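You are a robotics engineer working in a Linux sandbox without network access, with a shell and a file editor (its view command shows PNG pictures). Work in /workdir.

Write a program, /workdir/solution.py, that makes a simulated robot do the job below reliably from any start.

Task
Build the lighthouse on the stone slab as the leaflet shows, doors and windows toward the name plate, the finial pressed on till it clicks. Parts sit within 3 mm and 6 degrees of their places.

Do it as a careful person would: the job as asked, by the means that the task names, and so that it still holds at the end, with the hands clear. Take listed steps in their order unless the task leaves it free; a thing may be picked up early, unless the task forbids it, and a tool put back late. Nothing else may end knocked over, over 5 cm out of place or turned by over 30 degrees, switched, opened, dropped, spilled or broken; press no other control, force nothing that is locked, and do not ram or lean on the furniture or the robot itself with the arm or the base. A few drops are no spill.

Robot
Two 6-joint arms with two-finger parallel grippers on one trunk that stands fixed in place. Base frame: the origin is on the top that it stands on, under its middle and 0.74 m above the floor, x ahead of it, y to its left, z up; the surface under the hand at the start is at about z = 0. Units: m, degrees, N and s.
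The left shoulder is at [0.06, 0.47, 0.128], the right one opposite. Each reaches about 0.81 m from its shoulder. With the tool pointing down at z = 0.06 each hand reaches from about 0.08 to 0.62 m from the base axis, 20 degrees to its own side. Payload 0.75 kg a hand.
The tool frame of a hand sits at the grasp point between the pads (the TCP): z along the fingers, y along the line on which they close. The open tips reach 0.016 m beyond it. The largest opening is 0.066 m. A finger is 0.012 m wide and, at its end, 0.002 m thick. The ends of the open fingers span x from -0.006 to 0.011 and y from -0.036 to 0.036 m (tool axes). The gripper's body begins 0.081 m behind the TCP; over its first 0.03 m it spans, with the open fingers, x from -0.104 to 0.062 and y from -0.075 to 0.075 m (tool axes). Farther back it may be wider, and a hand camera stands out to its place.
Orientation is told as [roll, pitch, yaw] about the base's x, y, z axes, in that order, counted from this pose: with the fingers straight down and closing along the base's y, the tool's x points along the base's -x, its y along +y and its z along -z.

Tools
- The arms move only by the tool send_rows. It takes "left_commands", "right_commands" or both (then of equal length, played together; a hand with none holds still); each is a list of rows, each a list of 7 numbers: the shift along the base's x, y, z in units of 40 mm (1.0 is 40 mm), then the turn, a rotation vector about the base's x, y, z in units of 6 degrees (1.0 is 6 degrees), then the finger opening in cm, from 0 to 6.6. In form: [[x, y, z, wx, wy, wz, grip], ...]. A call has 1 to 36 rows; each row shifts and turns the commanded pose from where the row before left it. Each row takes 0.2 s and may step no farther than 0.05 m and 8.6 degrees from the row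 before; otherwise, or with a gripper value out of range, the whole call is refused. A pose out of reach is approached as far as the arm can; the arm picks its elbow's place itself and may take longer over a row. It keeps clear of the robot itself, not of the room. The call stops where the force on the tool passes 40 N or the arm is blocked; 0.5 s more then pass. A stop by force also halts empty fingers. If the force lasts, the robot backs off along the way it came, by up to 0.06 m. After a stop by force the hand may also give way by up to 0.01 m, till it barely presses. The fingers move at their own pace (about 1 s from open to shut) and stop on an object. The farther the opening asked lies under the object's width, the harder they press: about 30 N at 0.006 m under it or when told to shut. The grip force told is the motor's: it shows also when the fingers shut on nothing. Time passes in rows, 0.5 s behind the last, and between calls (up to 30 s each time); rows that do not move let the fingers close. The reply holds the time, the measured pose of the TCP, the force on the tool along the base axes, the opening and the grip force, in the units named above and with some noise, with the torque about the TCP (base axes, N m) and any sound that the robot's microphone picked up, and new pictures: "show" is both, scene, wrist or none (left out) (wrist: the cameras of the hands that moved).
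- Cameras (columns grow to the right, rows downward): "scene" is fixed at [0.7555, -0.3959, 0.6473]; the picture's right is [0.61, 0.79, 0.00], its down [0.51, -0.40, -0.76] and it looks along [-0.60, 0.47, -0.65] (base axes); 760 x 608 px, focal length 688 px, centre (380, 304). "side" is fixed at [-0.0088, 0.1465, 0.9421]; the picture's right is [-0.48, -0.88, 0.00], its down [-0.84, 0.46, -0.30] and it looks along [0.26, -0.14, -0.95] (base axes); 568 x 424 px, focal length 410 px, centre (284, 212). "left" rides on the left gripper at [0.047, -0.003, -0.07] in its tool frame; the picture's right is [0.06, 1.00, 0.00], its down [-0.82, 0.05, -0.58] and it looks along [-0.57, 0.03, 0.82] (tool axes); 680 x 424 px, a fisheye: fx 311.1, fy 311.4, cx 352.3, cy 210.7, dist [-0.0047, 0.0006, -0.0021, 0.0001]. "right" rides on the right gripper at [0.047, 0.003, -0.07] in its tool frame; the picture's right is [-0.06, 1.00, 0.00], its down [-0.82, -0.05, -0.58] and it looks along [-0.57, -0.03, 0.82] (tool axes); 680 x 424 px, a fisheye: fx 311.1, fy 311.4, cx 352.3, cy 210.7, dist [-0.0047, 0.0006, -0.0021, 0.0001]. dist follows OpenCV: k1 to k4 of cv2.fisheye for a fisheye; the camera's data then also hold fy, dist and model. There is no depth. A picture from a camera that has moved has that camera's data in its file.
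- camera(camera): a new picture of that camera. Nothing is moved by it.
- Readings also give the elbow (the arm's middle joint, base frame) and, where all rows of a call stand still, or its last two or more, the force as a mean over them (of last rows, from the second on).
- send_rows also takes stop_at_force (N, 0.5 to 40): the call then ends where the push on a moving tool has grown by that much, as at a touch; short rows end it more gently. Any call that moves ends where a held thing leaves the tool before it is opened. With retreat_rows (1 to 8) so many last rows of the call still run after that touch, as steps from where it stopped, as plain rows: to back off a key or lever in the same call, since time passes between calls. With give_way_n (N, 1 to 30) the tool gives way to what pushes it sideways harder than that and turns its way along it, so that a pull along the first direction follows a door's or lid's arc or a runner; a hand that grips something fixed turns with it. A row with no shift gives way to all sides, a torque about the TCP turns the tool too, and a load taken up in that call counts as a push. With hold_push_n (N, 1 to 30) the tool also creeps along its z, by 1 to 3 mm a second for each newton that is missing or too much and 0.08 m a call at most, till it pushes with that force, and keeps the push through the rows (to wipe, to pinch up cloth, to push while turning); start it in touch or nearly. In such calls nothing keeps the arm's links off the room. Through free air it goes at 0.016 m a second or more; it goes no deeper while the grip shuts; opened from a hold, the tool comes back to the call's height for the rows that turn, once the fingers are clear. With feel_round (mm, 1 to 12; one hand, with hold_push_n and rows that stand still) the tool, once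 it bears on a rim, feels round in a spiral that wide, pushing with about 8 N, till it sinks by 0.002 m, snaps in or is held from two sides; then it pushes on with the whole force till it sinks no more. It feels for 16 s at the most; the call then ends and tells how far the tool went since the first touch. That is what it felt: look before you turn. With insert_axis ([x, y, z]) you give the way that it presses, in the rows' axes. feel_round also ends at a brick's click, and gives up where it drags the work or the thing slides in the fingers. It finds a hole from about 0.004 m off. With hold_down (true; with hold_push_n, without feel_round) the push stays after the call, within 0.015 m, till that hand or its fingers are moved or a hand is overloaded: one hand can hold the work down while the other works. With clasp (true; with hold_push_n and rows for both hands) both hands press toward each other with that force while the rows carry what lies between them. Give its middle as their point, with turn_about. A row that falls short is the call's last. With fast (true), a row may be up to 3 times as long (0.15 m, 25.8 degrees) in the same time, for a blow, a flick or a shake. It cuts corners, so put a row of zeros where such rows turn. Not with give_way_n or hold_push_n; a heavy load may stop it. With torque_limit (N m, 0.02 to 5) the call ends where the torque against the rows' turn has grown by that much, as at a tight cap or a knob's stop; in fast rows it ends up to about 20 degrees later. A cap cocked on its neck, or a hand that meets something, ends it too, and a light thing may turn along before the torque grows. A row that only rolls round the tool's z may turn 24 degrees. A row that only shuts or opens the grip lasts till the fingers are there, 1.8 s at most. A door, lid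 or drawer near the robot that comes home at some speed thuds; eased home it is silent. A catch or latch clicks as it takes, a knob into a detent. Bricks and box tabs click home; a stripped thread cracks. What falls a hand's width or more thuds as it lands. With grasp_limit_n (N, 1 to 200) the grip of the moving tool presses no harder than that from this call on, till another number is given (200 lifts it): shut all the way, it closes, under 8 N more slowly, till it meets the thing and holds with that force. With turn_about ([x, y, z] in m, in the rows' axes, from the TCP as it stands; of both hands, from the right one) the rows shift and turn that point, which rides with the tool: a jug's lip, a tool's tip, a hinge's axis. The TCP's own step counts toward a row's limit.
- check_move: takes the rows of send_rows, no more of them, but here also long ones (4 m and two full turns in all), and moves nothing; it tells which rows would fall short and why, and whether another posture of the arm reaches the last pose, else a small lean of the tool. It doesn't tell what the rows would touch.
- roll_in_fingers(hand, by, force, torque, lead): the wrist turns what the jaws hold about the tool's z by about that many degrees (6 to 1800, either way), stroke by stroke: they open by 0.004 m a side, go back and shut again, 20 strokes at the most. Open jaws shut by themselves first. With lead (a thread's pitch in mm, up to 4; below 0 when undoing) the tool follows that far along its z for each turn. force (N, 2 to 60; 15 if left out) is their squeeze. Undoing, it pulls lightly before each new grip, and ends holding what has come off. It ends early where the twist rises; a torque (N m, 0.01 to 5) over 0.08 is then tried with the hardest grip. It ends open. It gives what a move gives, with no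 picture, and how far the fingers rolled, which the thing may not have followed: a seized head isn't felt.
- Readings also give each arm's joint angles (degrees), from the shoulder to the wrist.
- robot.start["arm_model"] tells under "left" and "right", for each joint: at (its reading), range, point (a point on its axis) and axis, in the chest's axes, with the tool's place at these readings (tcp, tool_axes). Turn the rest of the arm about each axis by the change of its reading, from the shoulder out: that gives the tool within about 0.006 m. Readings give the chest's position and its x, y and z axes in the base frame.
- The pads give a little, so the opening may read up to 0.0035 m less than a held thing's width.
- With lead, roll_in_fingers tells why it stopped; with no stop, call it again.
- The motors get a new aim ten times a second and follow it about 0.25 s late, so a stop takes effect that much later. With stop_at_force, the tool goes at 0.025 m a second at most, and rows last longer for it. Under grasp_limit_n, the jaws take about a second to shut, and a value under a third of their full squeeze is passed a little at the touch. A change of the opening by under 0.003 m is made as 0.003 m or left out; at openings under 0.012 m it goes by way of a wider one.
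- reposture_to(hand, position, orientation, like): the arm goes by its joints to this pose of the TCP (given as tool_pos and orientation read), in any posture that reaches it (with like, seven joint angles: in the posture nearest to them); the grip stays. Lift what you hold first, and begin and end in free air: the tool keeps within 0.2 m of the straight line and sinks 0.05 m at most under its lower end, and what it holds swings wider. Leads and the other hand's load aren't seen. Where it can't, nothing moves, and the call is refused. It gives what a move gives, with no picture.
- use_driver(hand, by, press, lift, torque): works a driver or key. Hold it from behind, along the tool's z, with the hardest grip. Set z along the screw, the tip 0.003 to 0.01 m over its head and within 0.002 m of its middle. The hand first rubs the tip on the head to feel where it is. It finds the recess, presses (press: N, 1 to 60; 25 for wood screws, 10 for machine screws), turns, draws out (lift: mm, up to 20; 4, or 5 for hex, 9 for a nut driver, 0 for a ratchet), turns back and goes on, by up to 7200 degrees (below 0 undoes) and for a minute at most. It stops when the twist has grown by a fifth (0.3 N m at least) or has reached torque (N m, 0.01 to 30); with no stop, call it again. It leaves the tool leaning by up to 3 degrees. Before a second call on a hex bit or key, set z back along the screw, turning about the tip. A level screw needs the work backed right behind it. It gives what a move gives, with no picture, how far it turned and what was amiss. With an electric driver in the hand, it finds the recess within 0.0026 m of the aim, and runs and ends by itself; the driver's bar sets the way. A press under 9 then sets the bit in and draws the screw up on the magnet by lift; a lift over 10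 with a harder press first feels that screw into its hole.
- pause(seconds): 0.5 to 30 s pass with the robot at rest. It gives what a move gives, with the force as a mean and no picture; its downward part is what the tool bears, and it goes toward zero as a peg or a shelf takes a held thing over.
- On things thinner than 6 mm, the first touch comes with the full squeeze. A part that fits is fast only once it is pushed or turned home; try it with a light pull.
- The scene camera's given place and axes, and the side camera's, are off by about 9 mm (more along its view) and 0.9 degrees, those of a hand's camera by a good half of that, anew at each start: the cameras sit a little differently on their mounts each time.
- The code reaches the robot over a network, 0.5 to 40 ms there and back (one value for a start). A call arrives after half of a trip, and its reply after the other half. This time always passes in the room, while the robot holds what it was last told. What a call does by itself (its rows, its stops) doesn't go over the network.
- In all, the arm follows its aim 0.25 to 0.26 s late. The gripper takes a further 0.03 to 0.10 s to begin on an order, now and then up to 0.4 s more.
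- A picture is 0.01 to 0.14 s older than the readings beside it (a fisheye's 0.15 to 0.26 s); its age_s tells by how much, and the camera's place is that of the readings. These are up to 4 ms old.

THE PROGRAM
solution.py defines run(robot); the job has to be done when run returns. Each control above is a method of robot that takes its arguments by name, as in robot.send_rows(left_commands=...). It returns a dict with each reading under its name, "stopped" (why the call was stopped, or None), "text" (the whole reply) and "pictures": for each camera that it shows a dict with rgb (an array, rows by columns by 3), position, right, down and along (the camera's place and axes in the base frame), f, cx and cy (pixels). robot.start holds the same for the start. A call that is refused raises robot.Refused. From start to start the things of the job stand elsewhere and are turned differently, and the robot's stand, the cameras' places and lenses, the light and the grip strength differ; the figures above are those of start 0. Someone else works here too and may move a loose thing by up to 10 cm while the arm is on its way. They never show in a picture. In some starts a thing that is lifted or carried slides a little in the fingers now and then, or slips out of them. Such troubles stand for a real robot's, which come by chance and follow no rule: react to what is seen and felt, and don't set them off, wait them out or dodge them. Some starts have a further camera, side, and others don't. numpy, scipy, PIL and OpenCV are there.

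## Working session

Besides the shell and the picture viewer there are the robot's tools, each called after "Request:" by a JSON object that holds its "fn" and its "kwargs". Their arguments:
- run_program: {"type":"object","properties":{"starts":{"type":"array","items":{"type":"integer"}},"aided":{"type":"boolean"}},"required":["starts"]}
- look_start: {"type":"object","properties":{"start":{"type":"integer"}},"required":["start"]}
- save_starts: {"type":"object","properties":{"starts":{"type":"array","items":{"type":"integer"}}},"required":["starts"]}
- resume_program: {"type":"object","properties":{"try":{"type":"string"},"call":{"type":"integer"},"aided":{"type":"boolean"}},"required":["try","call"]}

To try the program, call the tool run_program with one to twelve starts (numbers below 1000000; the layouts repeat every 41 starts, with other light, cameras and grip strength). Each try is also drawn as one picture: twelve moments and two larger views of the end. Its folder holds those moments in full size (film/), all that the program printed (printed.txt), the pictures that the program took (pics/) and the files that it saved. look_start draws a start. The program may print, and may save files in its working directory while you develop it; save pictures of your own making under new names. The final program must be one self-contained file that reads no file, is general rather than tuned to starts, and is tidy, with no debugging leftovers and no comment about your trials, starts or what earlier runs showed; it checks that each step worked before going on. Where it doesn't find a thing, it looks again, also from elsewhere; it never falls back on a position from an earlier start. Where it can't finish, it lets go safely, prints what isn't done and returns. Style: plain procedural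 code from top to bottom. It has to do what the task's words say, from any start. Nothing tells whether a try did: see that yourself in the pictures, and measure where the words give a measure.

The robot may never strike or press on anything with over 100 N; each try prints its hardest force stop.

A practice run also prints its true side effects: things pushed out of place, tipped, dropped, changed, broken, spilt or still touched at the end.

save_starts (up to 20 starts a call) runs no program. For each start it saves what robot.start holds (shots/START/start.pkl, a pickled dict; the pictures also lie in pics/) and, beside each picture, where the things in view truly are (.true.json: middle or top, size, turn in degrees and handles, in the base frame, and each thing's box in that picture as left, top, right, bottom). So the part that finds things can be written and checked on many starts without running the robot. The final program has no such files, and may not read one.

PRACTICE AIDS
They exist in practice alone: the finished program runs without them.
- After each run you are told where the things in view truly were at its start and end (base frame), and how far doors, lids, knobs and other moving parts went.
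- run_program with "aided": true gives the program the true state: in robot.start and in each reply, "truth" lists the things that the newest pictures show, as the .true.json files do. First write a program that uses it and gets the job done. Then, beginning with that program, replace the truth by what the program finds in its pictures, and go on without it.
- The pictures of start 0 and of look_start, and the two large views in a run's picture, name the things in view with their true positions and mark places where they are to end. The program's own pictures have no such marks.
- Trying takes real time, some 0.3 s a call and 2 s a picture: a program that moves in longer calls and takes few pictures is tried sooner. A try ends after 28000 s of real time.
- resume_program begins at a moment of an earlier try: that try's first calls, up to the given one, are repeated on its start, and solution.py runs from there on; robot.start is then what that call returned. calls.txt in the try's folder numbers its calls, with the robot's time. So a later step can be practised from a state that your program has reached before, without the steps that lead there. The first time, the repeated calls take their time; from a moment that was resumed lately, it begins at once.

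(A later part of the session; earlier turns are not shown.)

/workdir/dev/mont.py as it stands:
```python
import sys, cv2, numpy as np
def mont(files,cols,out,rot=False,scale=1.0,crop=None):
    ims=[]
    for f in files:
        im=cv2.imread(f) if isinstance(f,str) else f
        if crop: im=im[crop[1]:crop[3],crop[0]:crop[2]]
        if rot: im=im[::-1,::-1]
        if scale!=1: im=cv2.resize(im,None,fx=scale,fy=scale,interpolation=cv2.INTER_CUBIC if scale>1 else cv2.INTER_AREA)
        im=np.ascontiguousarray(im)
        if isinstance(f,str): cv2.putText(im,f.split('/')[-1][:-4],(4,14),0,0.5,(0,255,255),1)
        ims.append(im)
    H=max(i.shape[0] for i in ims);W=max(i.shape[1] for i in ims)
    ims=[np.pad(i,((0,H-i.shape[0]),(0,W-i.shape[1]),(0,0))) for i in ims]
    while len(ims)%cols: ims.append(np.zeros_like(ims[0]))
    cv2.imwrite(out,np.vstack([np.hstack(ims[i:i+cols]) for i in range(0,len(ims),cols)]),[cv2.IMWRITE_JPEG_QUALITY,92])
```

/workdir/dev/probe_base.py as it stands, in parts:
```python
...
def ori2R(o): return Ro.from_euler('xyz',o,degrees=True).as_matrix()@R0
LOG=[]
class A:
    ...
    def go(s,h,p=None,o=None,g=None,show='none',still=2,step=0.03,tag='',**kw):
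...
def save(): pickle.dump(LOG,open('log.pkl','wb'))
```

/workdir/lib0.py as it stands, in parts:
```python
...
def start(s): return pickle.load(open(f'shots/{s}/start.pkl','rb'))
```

View /workdir/v/a.jpg

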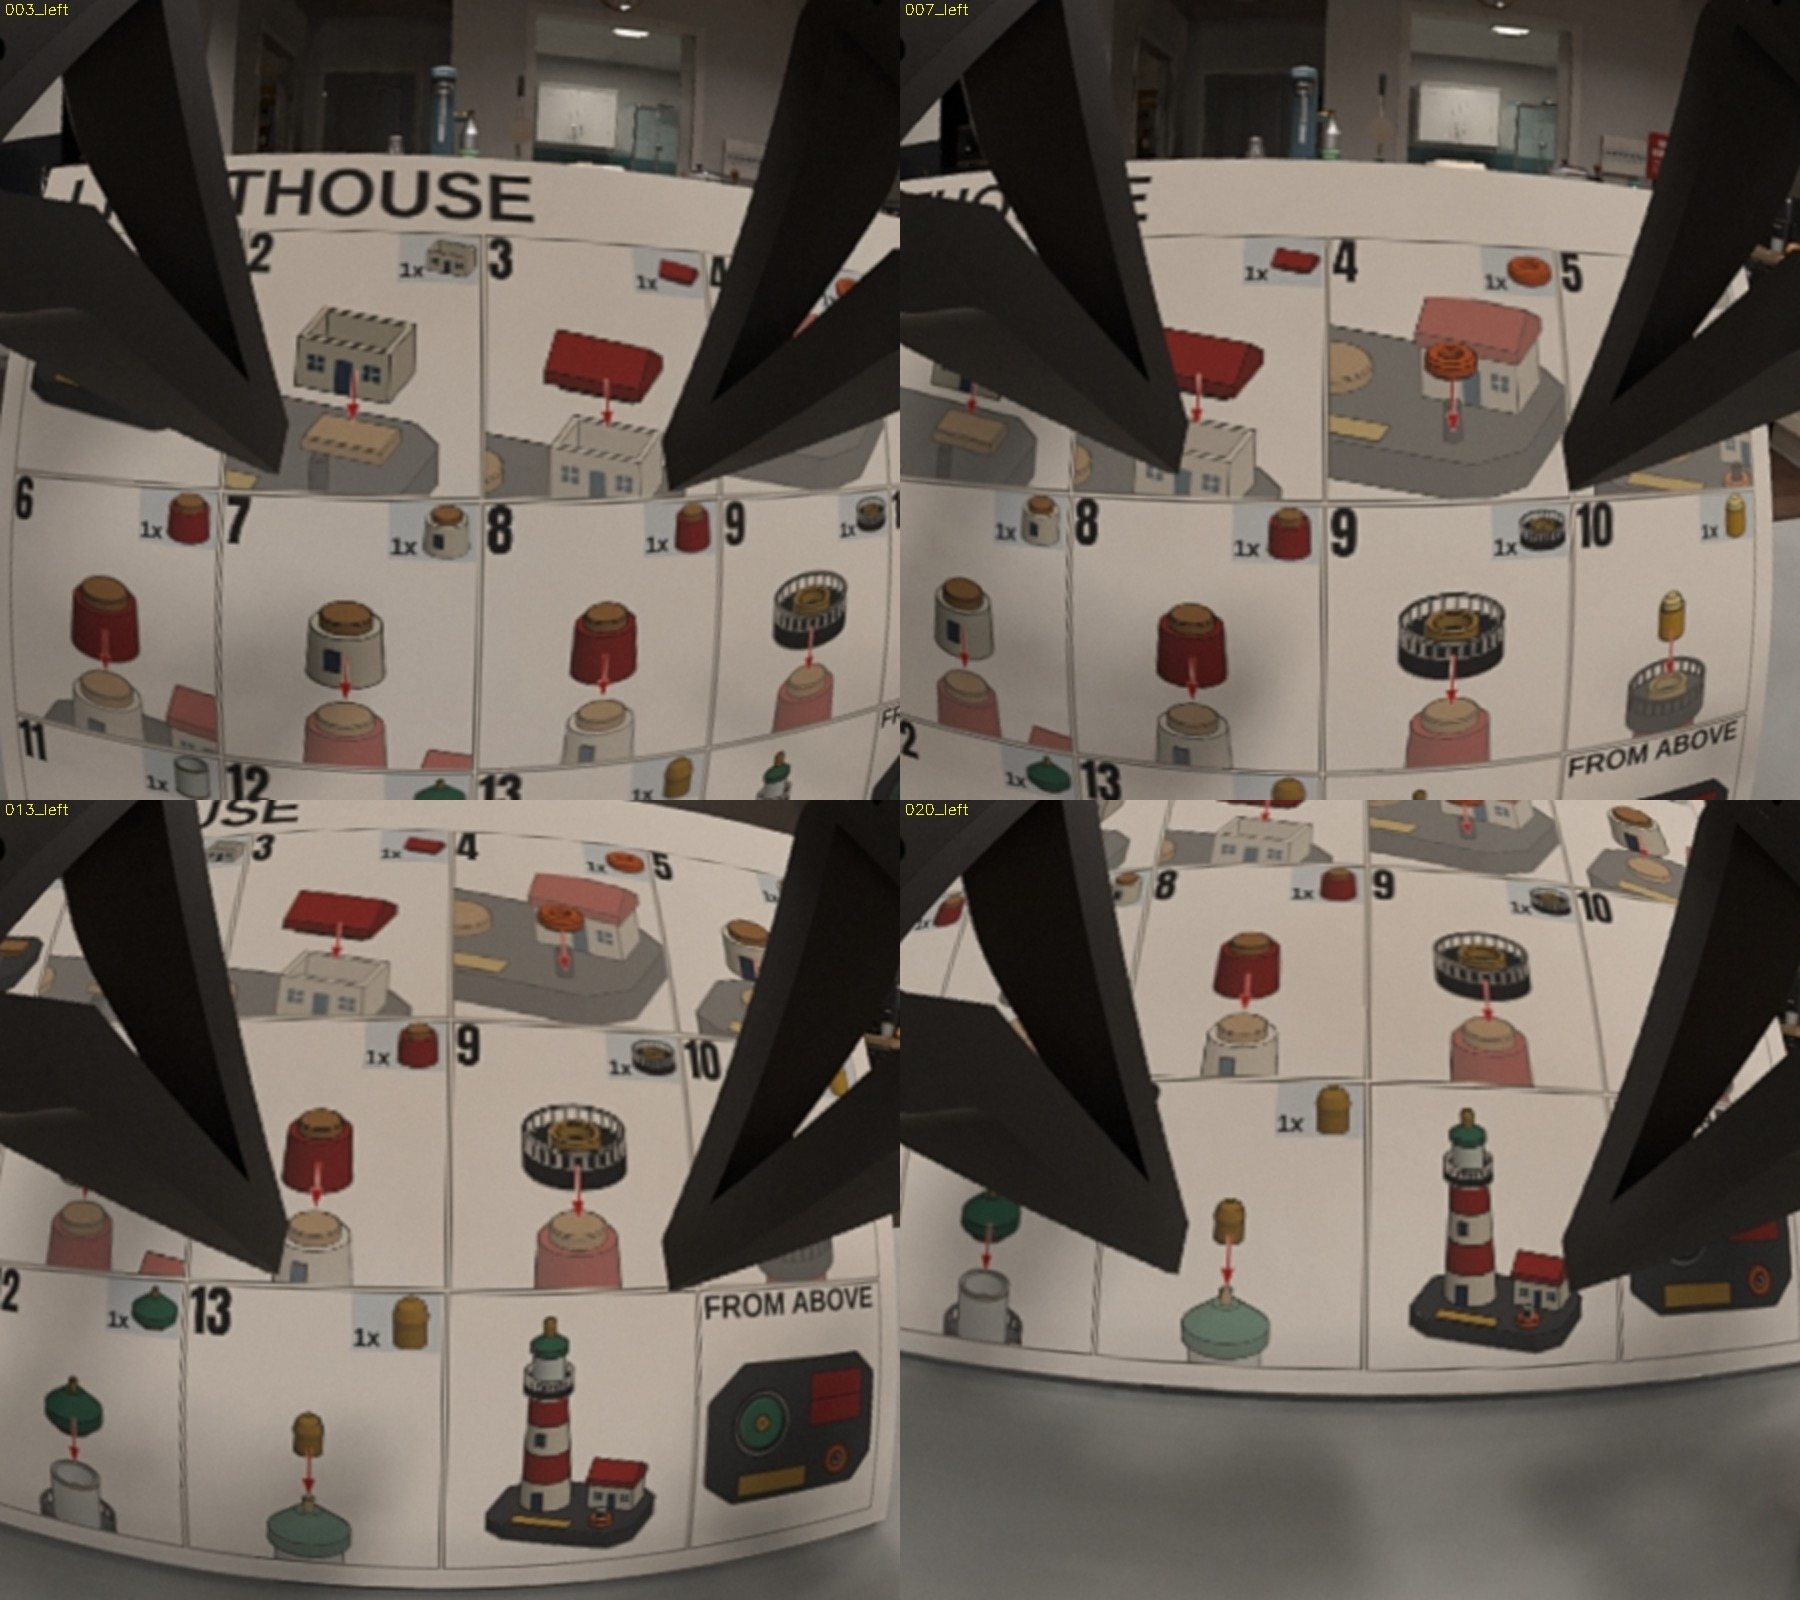

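```bash
cd /workdir; cat dev/probe_base.py > solution.py; cat >> solution.py <<'E'
def run(robot):
    a=A(robot)
    LOG.append(dict(start={k:v for k,v in robot.start.items() if k!='pictures'}))
    a.go('left',[0.25,0.35,0.25])
    R=Ro.from_euler('z',60,degrees=True).as_matrix()@ori2R([0,-45,0])
    p=np.array([0.32,0.06,0.22])
    a.go('right',p,R)
    for i in range(3):
        r=robot.pause(seconds=1.0); print(r['t'],r['right_tool_pos'],r['right_orientation'],r['right_joint angles'])
    for ax in (2,0,1):
        for sgn,n in ((1,8),(-1,16),(1,8)):
            for k in range(n):
                p=p.copy(); p[ax]+=sgn*0.001
                a.go('right',p,still=1,tag=f'ax{ax}')
    print(robot.check_move(right_commands=[[0,5.,0,0,0,0,6.6]]))
    save()
E
```

```text
(no output)
```

Request:
{"fn": "run_program", "kwargs": {"starts": [1]}}

```text
start 1: the program ran to its end; ended at 98 s after 102 calls; force stops 0; side effects: none; picture: runs/005_start1/film.png
truly, at the start (base frame, m): stone slab middle [0.313, 0.057, 0.023], turned -83.0 degrees; door drum middle [0.372, 0.335, 0.027], turned -88.0 degrees; wide red drum middle [0.27, 0.237, 0.027], turned -88.0 degrees; window drum middle [0.267, 0.332, 0.027], turned -88.0 degrees; narrow red drum middle [0.375, 0.24, 0.027], turned -88.0 degrees; black gallery middle [0.38, -0.124, 0.017], turned -93.0 degrees; yellow lamp middle [0.385, -0.187, 0.019], turned -93.0 degrees; clear lantern middle [0.377, -0.242, 0.023], turned -93.0 degrees; green dome middle [0.313, -0.118, 0.022], turned -93.0 degrees; white cottage middle [0.25, -0.125, 0.021], turned -93.0 degrees; red roof middle [0.245, -0.219, 0.021], turned -93.0 degrees; orange life ring middle [0.312, -0.238, 0.01], turned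 -93.0 degrees; brass finial middle [0.32, -0.178, 0.016], turned -93.0 degrees; lantern tray middle [0.315, -0.178, 0.008], turned -93.0 degrees; tower tray middle [0.323, 0.284, 0.008], turned -88.0 degrees; lighthouse leaflet middle [0.588, 0.121, 0.133], turned -81.0 degrees
truly, at the end (base frame, m): stone slab middle [0.313, 0.057, 0.023], turned -83.0 degrees; door drum middle [0.372, 0.335, 0.027], turned -88.0 degrees; wide red drum middle [0.27, 0.237, 0.027], turned -88.0 degrees; window drum middle [0.267, 0.332, 0.027], turned -88.0 degrees; narrow red drum middle [0.375, 0.24, 0.027], turned -88.0 degrees; black gallery middle [0.38, -0.124, 0.017], turned -93.0 degrees; yellow lamp middle [0.385, -0.187, 0.019], turned -93.0 degrees; clear lantern middle [0.377, -0.242, 0.023], turned -93.0 degrees; green dome middle [0.313, -0.118, 0.022], turned -93.0 degrees; white cottage middle [0.25, -0.125, 0.021], turned -93.0 degrees; red roof middle [0.245, -0.219, 0.021], turned -93.0 degrees; orange life ring middle [0.312, -0.238, 0.01], turned -93.0 degrees; brass finial middle [0.32, -0.178, 0.016], turned -93.0 degrees; tower tray middle [0.323, 0.284, 0.008], turned -88.0 degrees; lighthouse leaflet middle [0.588, 0.121, 0.133], turned -81.0 degrees; lantern tray middle [0.315, -0.178, 0.008], turned -93.0 degrees
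 0.061 0.22 ] err [ -0.7   1.9 -10.9] rot [-0.9  1.   0.5] F [3.5, 6.9, 1.4] w 0.066 0.1 None
ax1 right t 83.5 cmd [0.32 0.06 0.22] err [ -0.1   2.6 -11.1] rot [-1.   1.   0.4] F [3.6, 8.0, 1.0] w 0.066 0.1 None
ax1 right t 84.4 cmd [0.32  0.059 0.22 ] err [ -0.2   2.7 -13.9] rot [-1.2  1.1  0.5] F [3.7, 8.8, 0.4] w 0.066 0.0 None
ax1 right t 85.3 cmd [0.32  0.058 0.22 ] err [ -0.2   2.8 -14.3] rot [-1.3  1.2  0.5] F [3.9, 7.7, 0.8] w 0.066 0.1 None
ax1 right t 86.2 cmd [0.32  0.057 0.22 ] err [  0.1   2.9 -14.2] rot [-1.3  1.2  0.4] F [3.6, 8.3, 0.8] w 0.066 0.0 None
ax1 right t 87.1 cmd [0.32  0.056 0.22 ] err [ -0.9   2.4 -14.3] rot [-1.3  1.2  0.5] F [4.9, 8.8, 0.6] w 0.066 0.1 None
ax1 right t 88.0 cmd [0.32  0.055 0.22 ] err [ -0.3   2.4 -14.5] rot [-1.3  1.2  0.4] F [3.7, 9.1, 0.5] w 0.066 0.0 None
ax1 right t 89.0 cmd [0.32  0.054 0.22 ] err [ -0.1   2.3 -13.6] rot [-1.2  1.1  0.4] F [4.1, 8.2, 0.9] w 0.066 0.0 None
ax1 right t 89.9 cmd [0.32  0.053 0.22 ] err [ -0.3   2.9 -13.6] rot [-1.2  1.1  0.5] F [4.6, 8.7, 1.4] w 0.066 0.1 None
ax1 right t 90.8 cmd [0.32  0.052 0.22 ] err [ -0.1   2.7 -13.5] rot [-1.2  1.1  0.5] F [3.6, 9.2, 1.2] w 0.066 0.2 None
ax1 right t 91.7 cmd [0.32  0.053 0.22 ] err [ -0.1   1.7 -13.5] rot [-1.2  1.1  0.5] F [4.3, 8.1, 1.5] w 0.066 0.0 None
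ax1 right t 92.7 cmd [0.32  0.054 0.22 ] err [ -0.1   0.7 -13.5] rot [-1.2  1.1  0.5] F [2.1, 4.7, -1.0] w 0.066 0.1 None
ax1 right t 93.6 cmd [0.32  0.055 0.22 ] err [ -0.1  -0.3 -13.5] rot [-1.2  1.1  0.5] F [-0.8, -1.2, -1.7] w 0.066 0.0 None
ax1 right t 94.5 cmd [0.32  0.056 0.22 ] err [  0.3  -0.9 -11.3] rot [-1.   1.   0.4] F [-0.8, -1.1, -2.8] w 0.066 0.0 None
ax1 right t 95.4 cmd [0.32  0.057 0.22 ] err [ 0.9 -1.  -9. ] rot [-0.9  0.9  0.3] F [-0.7, -2.3, -2.3] w 0.066 0.1 None
ax1 right t 96.3 cmd [0.32  0.058 0.22 ] err [ 1.1 -1.5 -7.5] rot [-0.7  0.9  0.4] F [-1.7, -4.8, -2.4] w 0.066 0.0 None
ax1 right t 97.2 cmd [0.32  0.059 0.22 ] err [ 1.1 -2.5 -7.5] rot [-0.7  0.9  0.4] F [-2.8, -4.6, -2.3] w 0.066 0.1 None
ax1 right t 98.2 cmd [0.32 0.06 0.22] err [ 1.4 -2.7 -4.7] rot [-0.5  0.8  0.3] F [-2.4, -5.2, -2.5] w 0.066 0.0 None
{'stopped': None, 'text': 'right hand would fall short: row 1 (row 1: the arm is stretched; short by 0.081 m and 0.0 degrees; no clear posture reaches the last pose from here)', 'right hand would fall short': 'row 1 (row 1: the arm is stretched; short by 0.081 m and 0.0 degrees; no clear posture reaches the last pose from here)', 'pictures': {}}
```

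```bash
cd /workdir; cat > dev/kin.py <<'E'
import numpy as np
from scipy.spatial.transform import Rotation as Ro
R0=np.diag([-1.,1,-1])
def ori2R(o): return Ro.from_euler('xyz',o,degrees=True).as_matrix()@R0
def rv(w): return Ro.from_rotvec(w).as_matrix()
J=[0,1,3,4,5,6]
class Kin:
    def __init__(s,start,h):
        m=start['arm_model'][h]; c=np.array(start['chest position'])
        s.at=np.radians(m['at'])[J]; s.pt=np.array(m['point'])[J]+c; s.ax=np.array(m['axis'])[J]; s.ax/=np.linalg.norm(s.ax,axis=1)[:,None]
        s.tcp=np.array(m['tcp'])+c; s.R=Ro.from_matrix(np.array(m['tool_axes']).T).as_matrix()
    def fk(s,q,jac=False):
        R=np.eye(3);t=np.zeros(3);A=[];P=[]
        for i in range(6):
            A.append(R@s.ax[i]);P.append(R@s.pt[i]+t)
            Ri=rv(s.ax[i]*(q[i]-s.at[i])); t=t+R@(s.pt[i]-Ri@s.pt[i]); R=R@Ri
        p=R@s.tcp+t; Rt=R@s.R
        if jac: return p,Rt,np.array([np.r_[np.cross(a,p-pp),a] for a,pp in zip(A,P)]).T
        return p,Rt
    def ik(s,p,R,q):
        q=np.array(q,float)
        for i in range(30):
            pp,RR,Jm=s.fk(q,True)
            e=np.r_[p-pp,Ro.from_matrix(R@RR.T).as_rotvec()]
            q+=np.linalg.solve(Jm.T@Jm+1e-7*np.eye(6),Jm.T@e)
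            if np.linalg.norm(e)<1e-7: break
        return q
E
python3 -c "
import sys; sys.path.insert(0,'dev')
from kin import *
import pickle
np.set_printoptions(precision=2,suppress=True,linewidth=200)
L=pickle.load(open('runs/005_start1/log.pkl','rb'))
K=Kin(L[0]['start'],'right')
for e in L[2:]:
    r=e['r']; q=np.radians(r['right_joint angles'])[J]
    p,R=K.fk(q)
    qm=K.ik(np.array(r['right_tool_pos']),ori2R(r['right_orientation']),q); qc=K.ik(e['p'],e['R'],q)
    print(e['tag'],(e['p']-[.32,.06,.22])*1000,(np.array(r['right_tool_pos'])-[.32,.06,.22])*1000,'fkerr %.1f'%(1000*np.linalg.norm(p-r['right_tool_pos'])),'qm',np.degrees(qm),'qc-qm',np.degrees(qc-qm))
" | awk 'NR<36 || NR%2==0'; head -6 runs/005_start1/printed.txt
```

```text
 [0. 0. 0.] [ 1.1 -3.5 -3.5] fkerr 0.6 qm [64.58 18.28 78.33 -4.46 39.39  6.84] qc-qm [ 0.5   0.13 -0.5  -1.24 -0.34  1.15]
ax2 [0. 0. 1.] [ 1.4 -3.  -2.7] fkerr 0.4 qm [64.53 18.33 78.15 -4.25 39.41  6.64] qc-qm [ 0.55  0.06 -0.48 -1.42 -0.17  1.32]
ax2 [0. 0. 2.] [ 1.6 -2.7 -1. ] fkerr 0.5 qm [64.56 18.27 77.99 -4.41 39.43  6.84] qc-qm [ 0.52  0.09 -0.48 -1.24 -0.01  1.09]
ax2 [0. 0. 3.] [ 1.8 -2.1  0.2] fkerr 0.9 qm [64.57 18.38 77.61 -4.4  39.71  6.82] qc-qm [ 0.51 -0.03 -0.26 -1.23 -0.11  1.08]
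ax2 [0. 0. 4.] [ 1.8 -2.1  0.2] fkerr 0.6 qm [64.57 18.38 77.61 -4.4  39.71  6.82] qc-qm [ 0.51 -0.05 -0.42 -1.21  0.07  1.05]
ax2 [0. 0. 5.] [ 1.7 -2.3  0.4] fkerr 0.5 qm [64.57 18.37 77.53 -4.37 39.89  6.8 ] qc-qm [ 0.51 -0.06 -0.51 -1.22  0.07  1.05]
ax2 [0. 0. 6.] [ 1.5 -2.2  1. ] fkerr 0.5 qm [64.6  18.36 77.43 -4.39 40.    6.83] qc-qm [ 0.48 -0.07 -0.57 -1.17  0.14  0.99]
ax2 [0. 0. 7.] [ 1.8 -2.3  2.4] fkerr 0.5 qm [64.55 18.39 77.08 -4.3  40.42  6.71] qc-qm [ 0.52 -0.12 -0.38 -1.25 -0.1   1.08]
ax2 [0. 0. 8.] [ 2.  -2.5  2.9] fkerr 1.0 qm [64.52 18.36 77.03 -4.25 40.5   6.65] qc-qm [ 0.56 -0.1  -0.49 -1.27 -0.    1.11]
ax2 [0. 0. 7.] [ 2.  -2.5  2.9] fkerr 1.0 qm [64.52 18.36 77.03 -4.25 40.5   6.65] qc-qm [ 0.56 -0.09 -0.33 -1.29 -0.18  1.14]
ax2 [0. 0. 6.] [ 2.  -2.5  2.9] fkerr 1.0 qm [64.52 18.36 77.03 -4.25 40.5   6.65] qc-qm [ 0.56 -0.07 -0.16 -1.31 -0.36  1.17]
ax2 [0. 0. 5.] [ 2.1 -2.1  3.3] fkerr 0.8 qm [64.53 18.39 76.95 -4.28 40.45  6.68] qc-qm [ 0.54 -0.08  0.07 -1.3  -0.49  1.17]
ax2 [0. 0. 4.] [ 1.8 -1.6  3.6] fkerr 0.4 qm [64.6  18.4  76.92 -4.37 40.37  6.79] qc-qm [ 0.48 -0.07  0.27 -1.24 -0.6   1.09]
ax2 [0. 0. 3.] [ 1.9 -0.7  4.1] fkerr 0.6 qm [64.6  18.42 76.93 -4.27 40.03  6.71] qc-qm [ 0.48 -0.08  0.42 -1.36 -0.43  1.19]
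ax2 [0. 0. 2.] [ 2.  -0.5  4.2] fkerr 0.2 qm [64.6  18.42 76.96 -4.3  39.9   6.73] qc-qm [ 0.48 -0.05  0.55 -1.35 -0.49  1.19]
ax2 [0. 0. 1.] [ 2.  -0.4  3.7] fkerr 0.3 qm [64.61 18.45 77.02 -4.31 39.82  6.75] qc-qm [ 0.47 -0.06  0.65 -1.36 -0.59  1.2 ]
ax2 [0. 0. 0.] [ 1.7 -0.6  2.5] fkerr 0.4 qm [64.6  18.41 77.31 -4.21 39.56  6.61] qc-qm [ 0.48  0.    0.52 -1.48 -0.51  1.37]
ax2 [ 0.  0. -1.] [ 1.6 -0.5  1.3] fkerr 0.5 qm [64.62 18.44 77.49 -4.25 39.35  6.66] qc-qm [ 0.46 -0.01  0.5  -1.46 -0.48  1.35]
ax2 [ 0.  0. -2.] [ 1.6 -0.5  1.3] fkerr 0.5 qm [64.62 18.44 77.49 -4.25 39.35  6.66] qc-qm [ 0.46  0.02  0.66 -1.49 -0.66  1.38]
ax2 [ 0.  0. -3.] [ 1.6 -0.9 -0.5] fkerr 0.1 qm [64.59 18.41 77.89 -4.26 38.99  6.67] qc-qm [ 0.48  0.07  0.41 -1.5  -0.47  1.4 ]
ax2 [ 0.  0. -4.] [ 1.6 -0.8 -0.8] fkerr 0.4 qm [64.6  18.43 77.91 -4.27 38.94  6.69] qc-qm [ 0.48  0.07  0.55 -1.51 -0.61  1.41]
ax2 [ 0.  0. -5.] [ 1.3 -0.9 -2.5] fkerr 0.2 qm [64.63 18.43 78.24 -4.33 38.62  6.77] qc-qm [ 0.45  0.1   0.37 -1.47 -0.46  1.36]
ax2 [ 0.  0. -6.] [ 1.3 -1.3 -3.5] fkerr 0.7 qm [64.61 18.38 78.51 -4.33 38.4   6.76] qc-qm [ 0.47  0.18  0.26 -1.5  -0.42  1.39]
ax2 [ 0.  0. -7.] [ 1.5 -0.9 -5.6] fkerr 0.4 qm [64.57 18.56 78.59 -4.18 38.22  6.57] qc-qm [ 0.51  0.02  0.33 -1.67 -0.42  1.62]
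ax2 [ 0.  0. -8.] [ 1.3 -1.1 -6.9] fkerr 0.3 qm [64.58 18.54 78.87 -4.22 37.96  6.62] qc-qm [ 0.49  0.07  0.2  -1.66 -0.34  1.6 ]
ax2 [ 0.  0. -7.] [ 1.3 -1.1 -7. ] fkerr 0.2 qm [64.58 18.54 78.89 -4.22 37.95  6.62] qc-qm [ 0.49  0.04  0.03 -1.63 -0.15  1.57]
ax2 [ 0.  0. -6.] [ 1.3 -1.1 -7. ] fkerr 0.2 qm [64.58 18.54 78.89 -4.22 37.95  6.62] qc-qm [ 0.49  0.01 -0.12 -1.61  0.03  1.54]
ax2 [ 0.  0. -5.] [ 1.3 -1.2 -7. ] fkerr 0.4 qm [64.58 18.57 78.8  -4.19 38.1   6.59] qc-qm [ 0.5  -0.04 -0.19 -1.62  0.05  1.54]
ax2 [ 0.  0. -4.] [ 1.  -1.9 -7.7] fkerr 0.4 qm [64.61 18.52 78.91 -4.36 38.26  6.75] qc-qm [ 0.47 -0.02 -0.45 -1.43  0.08  1.35]
ax2 [ 0.  0. -3.] [ 1.  -2.  -7.8] fkerr 0.3 qm [64.6  18.55 78.84 -4.33 38.4   6.72] qc-qm [ 0.47 -0.07 -0.53 -1.43  0.12  1.35]
ax2 [ 0.  0. -2.] [ 1.2 -2.1 -6.5] fkerr 0.2 qm [64.57 18.56 78.52 -4.25 38.79  6.62] qc-qm [ 0.51 -0.11 -0.38 -1.49 -0.1   1.42]
ax2 [ 0.  0. -1.] [ 1.1 -2.3 -6.7] fkerr 0.3 qm [64.57 18.52 78.62 -4.25 38.74  6.62] qc-qm [ 0.51 -0.09 -0.63 -1.47  0.14  1.39]
ax2 [0. 0. 0.] [ 1.  -2.6 -7. ] fkerr 0.3 qm [64.56 18.55 78.54 -4.2  38.99  6.58] qc-qm [ 0.52 -0.14 -0.71 -1.5   0.07  1.41]
ax0 [1. 0. 0.] [ 1.1 -2.2 -5.2] fkerr 0.3 qm [64.61 18.55 78.24 -4.35 39.19  6.78] qc-qm [ 0.36 -0.05 -0.54 -1.21 -0.11  1.02]
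ax0 [2. 0. 0.] [ 0.9 -1.4 -3.3] fkerr 0.7 qm [64.62 18.54 77.99 -4.15 39.25  6.48] qc-qm [ 0.23  0.04 -0.42 -1.28 -0.13  1.13]
ax0 [3. 0. 0.] [ 0.9 -1.1 -2.9] fkerr 0.4 qm [64.61 18.54 77.96 -4.04 39.17  6.31] qc-qm [ 0.13  0.13 -0.52 -1.25 -0.02  1.11]
ax0 [5. 0. 0.] [ 2.8 -1.1 -2.6] fkerr 0.2 qm [64.43 18.75 77.54 -3.97 39.48  6.12] qc-qm [ 0.07  0.1  -0.37 -1.06 -0.26  0.93]
ax0 [7. 0. 0.] [ 5.6 -1.1 -4. ] fkerr 0.8 qm [64.08 19.07 77.28 -3.46 39.49  5.41] qc-qm [ 0.2  -0.05 -0.37 -1.3  -0.2   1.27]
ax0 [7. 0. 0.] [ 6.8 -1.1 -3.1] fkerr 0.4 qm [63.97 19.11 77.08 -3.46 39.54  5.4 ] qc-qm [ 0.3  -0.09 -0.18 -1.3  -0.25  1.28]
ax0 [5. 0. 0.] [ 7.  -1.2 -3. ] fkerr 0.2 qm [63.98 19.07 77.18 -3.6  39.4   5.58] qc-qm [ 0.53 -0.22 -0.   -1.43 -0.18  1.47]
ax0 [3. 0. 0.] [ 5.7 -0.6 -3. ] fkerr 0.4 qm [64.16 19.06 77.19 -3.8  39.41  5.86] qc-qm [ 0.57 -0.39  0.25 -1.5  -0.25  1.56]
ax0 [1. 0. 0.] [ 3.9  0.  -4.2] fkerr 0.5 qm [64.38 19.13 77.23 -3.97 39.51  6.23] qc-qm [ 0.58 -0.63  0.48 -1.59 -0.43  1.57]
ax0 [-1.  0.  0.] [ 1.   0.5 -6.5] fkerr 0.7 qm [64.73 19.11 77.6  -4.35 39.38  6.8 ] qc-qm [ 0.46 -0.78  0.36 -1.48 -0.36  1.38]
ax0 [-3.  0.  0.] [-0.3  0.4 -7.3] fkerr 0.8 qm [64.89 19.04 77.81 -4.56 39.36  7.  ] qc-qm [ 0.54 -0.89  0.41 -1.54 -0.39  1.55]
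ax0 [-5.  0.  0.] [-2.6  1.2 -8.8] fkerr 0.3 qm [65.16 19.12 77.89 -4.72 39.41  7.26] qc-qm [ 0.5  -1.13  0.57 -1.65 -0.51  1.67]
ax0 [-7.  0.  0.] [ -4.2   1.3 -10.6] fkerr 0.2 qm [65.39 19.1  78.22 -5.14 39.23  7.77] qc-qm [ 0.51 -1.27  0.49 -1.5  -0.39  1.54]
ax0 [-7.  0.  0.] [ -4.3   1.1 -11. ] fkerr 0.4 qm [65.39 19.11 78.24 -5.12 39.31  7.75] qc-qm [ 0.51 -1.28  0.47 -1.52 -0.46  1.56]
ax0 [-5.  0.  0.] [ -4.3   1.1 -11. ] fkerr 0.7 qm [65.39 19.11 78.24 -5.12 39.31  7.75] qc-qm [ 0.27 -1.12  0.23 -1.25 -0.4   1.18]
ax0 [-3.  0.  0.] [ -4.3   1.1 -11.1] fkerr 0.8 qm [65.36 19.1  78.26 -4.98 39.27  7.55] qc-qm [ 0.07 -0.95 -0.05 -1.12 -0.31  1.  ]
ax0 [-1.  0.  0.] [ -2.9   0.2 -11.4] fkerr 0.3 qm [65.1  19.06 78.39 -4.56 39.16  7.05] qc-qm [ 0.09 -0.74 -0.43 -1.27 -0.14  1.12]
ax1 [0. 1. 0.] [-1.5  0.8 -8.8] fkerr 0.4 qm [65.01 19.09 77.97 -4.59 39.24  7.06] qc-qm [ 0.12 -0.5  -0.42 -1.15 -0.09  0.99]
ax1 [0. 3. 0.] [-0.7  2.1 -4.7] fkerr 0.5 qm [64.96 19.12 77.34 -4.39 39.44  6.83] qc-qm [ 0.28 -0.15 -0.34 -1.45 -0.09  1.36]
ax1 [0. 5. 0.] [-0.1  3.5 -3. ] fkerr 0.7 qm [65.   19.3  76.82 -4.55 39.58  7.04] qc-qm [ 0.35  0.03 -0.39 -1.38 -0.03  1.28]
ax1 [0. 7. 0.] [ 0.9  4.7 -2.8] fkerr 0.5 qm [64.95 19.61 76.32 -4.48 39.77  6.94] qc-qm [ 0.5   0.1  -0.46 -1.54 -0.01  1.52]
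ax1 [0. 7. 0.] [ 0.7  5.4 -2.6] fkerr 0.3 qm [65.01 19.72 76.11 -4.53 39.87  7.02] qc-qm [ 0.44 -0.01 -0.26 -1.48 -0.11  1.44]
ax1 [0. 5. 0.] [ 0.7  5.4 -2.6] fkerr 0.3 qm [65.01 19.72 76.11 -4.53 39.87  7.02] qc-qm [ 0.34 -0.38  0.31 -1.39 -0.32  1.31]
ax1 [0. 3. 0.] [ 0.   4.1 -6.9] fkerr 0.5 qm [65.05 19.7  76.78 -4.72 39.64  7.23] qc-qm [ 0.19 -0.73  0.21 -1.12 -0.29  0.96]
ax1 [0. 1. 0.] [ -0.7   2.9 -10.9] fkerr 0.4 qm [65.   19.69 77.38 -4.42 39.43  6.85] qc-qm [ 0.14 -1.09  0.17 -1.32 -0.28  1.2 ]
ax1 [ 0. -1.  0.] [ -0.2   1.7 -13.9] fkerr 0.8 qm [64.87 19.72 77.77 -4.27 39.3   6.66] qc-qm [ 0.16 -1.49  0.34 -1.38 -0.34  1.26]
ax1 [ 0. -3.  0.] [  0.1  -0.1 -14.2] fkerr 0.5 qm [64.76 19.47 78.16 -4.26 39.26  6.66] qc-qm [ 0.15 -1.61  0.5  -1.29 -0.49  1.11]
ax1 [ 0. -5.  0.] [ -0.3  -2.6 -14.5] fkerr 0.5 qm [64.68 18.99 78.95 -4.19 38.94  6.55] qc-qm [ 0.13 -1.5   0.25 -1.26 -0.37  1.07]
ax1 [ 0. -7.  0.] [ -0.3  -4.1 -13.6] fkerr 0.3 qm [64.57 18.65 79.34 -3.98 38.78  6.24] qc-qm [ 0.13 -1.52  0.4  -1.36 -0.39  1.24]
ax1 [ 0. -7.  0.] [ -0.1  -5.3 -13.5] fkerr 0.4 qm [64.48 18.45 79.63 -3.89 38.69  6.11] qc-qm [ 0.22 -1.31  0.12 -1.45 -0.3   1.37]
ax1 [ 0. -5.  0.] [ -0.1  -5.3 -13.5] fkerr 0.4 qm [64.48 18.45 79.63 -3.89 38.69  6.11] qc-qm [ 0.33 -0.95 -0.42 -1.55 -0.11  1.52]
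ax1 [ 0. -3.  0.] [ 0.9 -4.  -9. ] fkerr 0.3 qm [64.5  18.48 78.9  -4.15 39.    6.44] qc-qm [ 0.41 -0.62 -0.24 -1.39 -0.24  1.33]
ax1 [ 0. -1.  0.] [ 1.1 -3.5 -7.5] fkerr 0.3 qm [64.47 18.45 78.74 -3.98 38.97  6.27] qc-qm [ 0.56 -0.23 -0.63 -1.67 -0.01  1.64]
 left t 2.4 cmd [0.25 0.35 0.25] err [ 2.1 -1.1  4.5] rot [-0.4 -0.2  0. ] F [3.1, -2.9, 3.1] w 0.066 0.1 None
 right t 5.3 cmd [0.32 0.06 0.22] err [ 1.1 -3.5 -3.5] rot [-0.5  0.7  0.2] F [-3.3, -5.3, -0.4] w 0.066 0.0 None
6.8 [0.3211, 0.0567, 0.2166] [0.6, -44.2, 59.8] [64.6, 18.3, 0.0, 78.2, -4.4, 39.4, 6.8]
8.3 [0.3211, 0.0567, 0.2166] [0.6, -44.2, 59.8] [64.6, 18.3, 0.0, 78.2, -4.4, 39.4, 6.8]
9.8 [0.3211, 0.0567, 0.2166] [0.6, -44.2, 59.8] [64.6, 18.3, 0.0, 78.2, -4.4, 39.4, 6.8]
ax2 right t 10.7 cmd [0.32  0.06  0.221] err [ 1.4 -3.  -3.7] rot [-0.4  0.7  0.2] F [-2.3, -7.1, -2.3] w 0.066 0.1 None
```

```bash
cd /workdir; cat dev/probe_base.py > solution.py; cat >> solution.py <<'E'
def T(az,tilt,flip=False):
    R=Ro.from_euler('z',az,degrees=True).as_matrix()@ori2R([0,-tilt,0])
    return R
def look(a,h,target,az,tilt,d,up=0.0):
    R=T(az,tilt)
    along=R@np.array([-0.57,0,0.82]); dn=R@np.array([-0.82,0,-0.57])
    v=along*np.cos(np.radians(up))-dn*np.sin(np.radians(up))
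    cam=np.array(target)-v*d
    p=cam-R@np.array([0.047,0,-0.07])
    q=a.p[h].copy()
    if np.linalg.norm(p-q)>0.06 and min(p[2],q[2])<0.09:
        q[2]=max(q[2],0.11); a.go(h,q,still=0); q=p.copy(); q[2]=max(q[2],0.11); a.go(h,q,R,still=0)
    return a.go(h,p,R,show='wrist',still=3)
def run(robot):
    a=A(robot)
    LOG.append(dict(start={k:v for k,v in robot.start.items() if k!='pictures'}))
    t={x['name']:np.array(x['centre']) for x in robot.start['truth']}
    a.go('right',[0.25,-0.33,0.2])
    for az,tilt,d in ((0,0,0.22),(-45,0,0.22),(-90,0,0.2),(-60,25,0.2),(-20,35,0.2)):
        look(a,'left',t['stone slab'],az,tilt,d,15)
    for n in ('door drum','wide red drum','window drum','narrow red drum'):
        look(a,'left',t[n],0,0,0.15,15)
        look(a,'left',t[n],-20,35,0.16,18)
    a.go('left',[0.25,0.33,0.2],T(0,0))
    for n in ('white cottage','red roof','green dome','brass finial','orange life ring','black gallery','yellow lamp','clear lantern'):
        look(a,'right',t[n],0,0,0.135,12)
        look(a,'right',t[n],30,35,0.135,18)
    for az,tilt,d in ((60,30,0.2),(80,20,0.2)):
        look(a,'right',t['stone slab'],az,tilt,d,15)
    save()
E
```

```text
(no output)
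```

Request:
{"fn": "run_program", "kwargs": {"starts": [22], "aided": true}}

```text
start 22: the program ran to its end; ended at 86 s after 43 calls; force stops 0; side effects: none; picture: runs/006_start22/film.png
truly, at the start (base frame, m): stone slab middle [0.329, 0.064, 0.023], turned -82.0 degrees; door drum middle [0.364, 0.354, 0.027], turned -91.0 degrees; wide red drum middle [0.258, 0.26, 0.027], turned -91.0 degrees; window drum middle [0.259, 0.355, 0.027], turned -91.0 degrees; narrow red drum middle [0.363, 0.259, 0.027], turned -91.0 degrees; black gallery middle [0.392, -0.112, 0.017], turned -90.0 degrees; yellow lamp middle [0.373, -0.18, 0.019], turned 83.0 degrees; clear lantern middle [0.395, -0.23, 0.023], turned -90.0 degrees; green dome middle [0.325, -0.11, 0.022], turned -90.0 degrees; white cottage middle [0.262, -0.12, 0.021], turned -90.0 degrees; red roof middle [0.262, -0.215, 0.021], turned -90.0 degrees; orange life ring middle [0.33, -0.23, 0.01], turned -90.0 degrees; brass finial middle [0.335, -0.17, 0.016], turned -90.0 degrees; lantern tray middle [0.33, -0.17, 0.008], turned -90.0 degrees; tower tray middle [0.313, 0.304, 0.008], turned -91.0 degrees; lighthouse leaflet middle [0.591, 0.069, 0.133], turned -86.0 degrees
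truly, at the end (base frame, m): stone slab middle [0.329, 0.064, 0.023], turned -82.0 degrees; door drum middle [0.364, 0.354, 0.027], turned -91.0 degrees; wide red drum middle [0.258, 0.26, 0.027], turned -91.0 degrees; window drum middle [0.259, 0.355, 0.027], turned -91.0 degrees; narrow red drum middle [0.363, 0.259, 0.027], turned -91.0 degrees; black gallery middle [0.392, -0.112, 0.017], turned -90.0 degrees; yellow lamp middle [0.373, -0.18, 0.019], turned 83.0 degrees; clear lantern middle [0.395, -0.23, 0.023], turned -90.0 degrees; green dome middle [0.325, -0.11, 0.022], turned -90.0 degrees; white cottage middle [0.262, -0.12, 0.021], turned -90.0 degrees; red roof middle [0.262, -0.215, 0.021], turned -90.0 degrees; orange life ring middle [0.33, -0.23, 0.01], turned -90.0 degrees; brass finial middle [0.335, -0.17, 0.016], turned -90.0 degrees; tower tray middle [0.313, 0.304, 0.008], turned -91.0 degrees; lantern tray middle [0.33, -0.17, 0.008], turned -90.0 degrees; lighthouse leaflet middle [0.591, 0.069, 0.133], turned -86.0 degrees
] F [2.0, 4.7, -0.6] w 0.0659 0.1 None
 right t 49.1 cmd [ 0.2384 -0.2287  0.11  ] err [-2.8 -4.5 -1.2] rot [-0.7  0.3  0.6] F [0.6, 0.0, -3.9] w 0.0659 0.1 None
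 right t 50.8 cmd [ 0.3197 -0.11    0.11  ] err [-2.9 -4.4  1.1] rot [-0.1 -0.5  0.4] F [-2.9, -5.7, -0.6] w 0.0659 0.1 None
 right t 52.3 cmd [ 0.3197 -0.11    0.0763] err [-1.5 -2.4  5.9] rot [ 0.4 -0.5  0.3] F [0.7, 0.8, 3.3] w 0.0659 0.0 None
 right t 54.6 cmd [ 0.3014 -0.1237  0.075 ] err [-0.8 -3.4 -2.8] rot [-0.5  0.3  0.1] F [3.5, 5.5, -2.0] w 0.0659 0.0 None
 right t 57.0 cmd [ 0.3297 -0.17    0.0703] err [-4.2 -4.1  2.2] rot [ 0.  -0.2  0.2] F [-4.2, -4.1, -0.4] w 0.0659 0.0 None
 right t 59.3 cmd [ 0.3114 -0.1837  0.069 ] err [-1.5 -3.5 -0.7] rot [-0.   0.6  0.2] F [2.8, 5.3, -1.0] w 0.0659 0.1 None
 right t 61.6 cmd [ 0.3247 -0.23    0.0643] err [-4.6 -3.2  3. ] rot [ 0.  -0.1  0.5] F [-3.4, -3.2, -0.4] w 0.0659 0.1 None
 right t 64.0 cmd [ 0.3064 -0.2437  0.063 ] err [-1.9 -1.4  1.4] rot [0.4 0.3 0.1] F [3.8, 2.2, -1.4] w 0.0659 0.0 None
 right t 64.9 cmd [ 0.3064 -0.2437  0.11  ] err [-4.9 -4.6 -4.5] rot [-0.3  0.7  0.4] F [0.6, 0.7, -5.5] w 0.0659 0.1 None
 right t 66.6 cmd [ 0.3867 -0.112   0.11  ] err [-5.6 -4.4 -1. ] rot [ 0.1 -0.4  0.5] F [-5.7, -3.9, -1.1] w 0.0659 0.0 None
 right t 68.1 cmd [ 0.3867 -0.112   0.0713] err [-2.1 -1.7  4.1] rot [ 0.4 -0.4  0.1] F [1.2, 1.0, 3.3] w 0.0659 0.0 None
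 right t 70.5 cmd [ 0.3684 -0.1257  0.07  ] err [-1.4 -4.2 -4.5] rot [-0.7  0.7  0. ] F [4.0, 6.1, -1.7] w 0.0659 0.1 None
 right t 72.8 cmd [ 0.3677 -0.18    0.0733] err [-4.6 -2.8  1.4] rot [ 0.2 -0.3  0.3] F [-4.4, -4.3, -0.4] w 0.0659 0.1 None
 right t 75.1 cmd [ 0.3494 -0.1937  0.072 ] err [-2.4 -4.1 -1.9] rot [-0.2  0.6 -0.1] F [3.4, 4.4, -2.1] w 0.0659 0.0 None
 right t 77.5 cmd [ 0.3897 -0.23    0.0773] err [-5.3 -4.9  1.8] rot [ 0.1 -0.2  0.4] F [-5.0, -4.2, -1.3] w 0.0659 0.0 None
 right t 79.8 cmd [ 0.3714 -0.2437  0.076 ] err [-4.4 -1.8 -1.2] rot [0.2 0.7 0.1] F [5.2, 3.4, -0.8] w 0.0659 0.1 None
 right t 80.8 cmd [ 0.3714 -0.2437  0.11  ] err [-8.2 -4.3 -6. ] rot [-0.2  0.9  0.4] F [0.0, 0.7, -4.1] w 0.0659 0.0 None
 right t 83.1 cmd [ 0.2906 -0.0026  0.1148] err [-4.2 -5.6 -2.1] rot [0.  0.7 0.1] F [-2.2, -6.2, -1.8] w 0.0659 0.1 None
 right t 84.4 cmd [ 0.2906 -0.0026  0.1148] err [-4.3 -4.5 -2.1] rot [0.1 0.8 0.2] F [-2.7, -5.7, -0.9] w 0.0659 0.2 None
 right t 86.2 cmd [0.3186 0.0052 0.1267] err [-4.2 -4.3 -1. ] rot [ 0.   0.8 -0. ] F [-4.0, -6.7, -1.5] w 0.0659 0.0 None
```

```bash
cd /workdir; python3 -c "
import sys; sys.path.insert(0,'dev')
from mont import *
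import glob
fs=sorted(glob.glob('runs/006_start22/pics/0*_left.png'))[1:]
print(len(fs))
mont(fs[:12],3,'v/a.jpg',rot=True,scale=0.95)
fs=sorted(glob.glob('runs/006_start22/pics/0*_right.png'))[1:]
mont(fs[:16],4,'v/b.jpg',rot=True,scale=2,crop=(235,30,475,240))
"
```

```text
13
```

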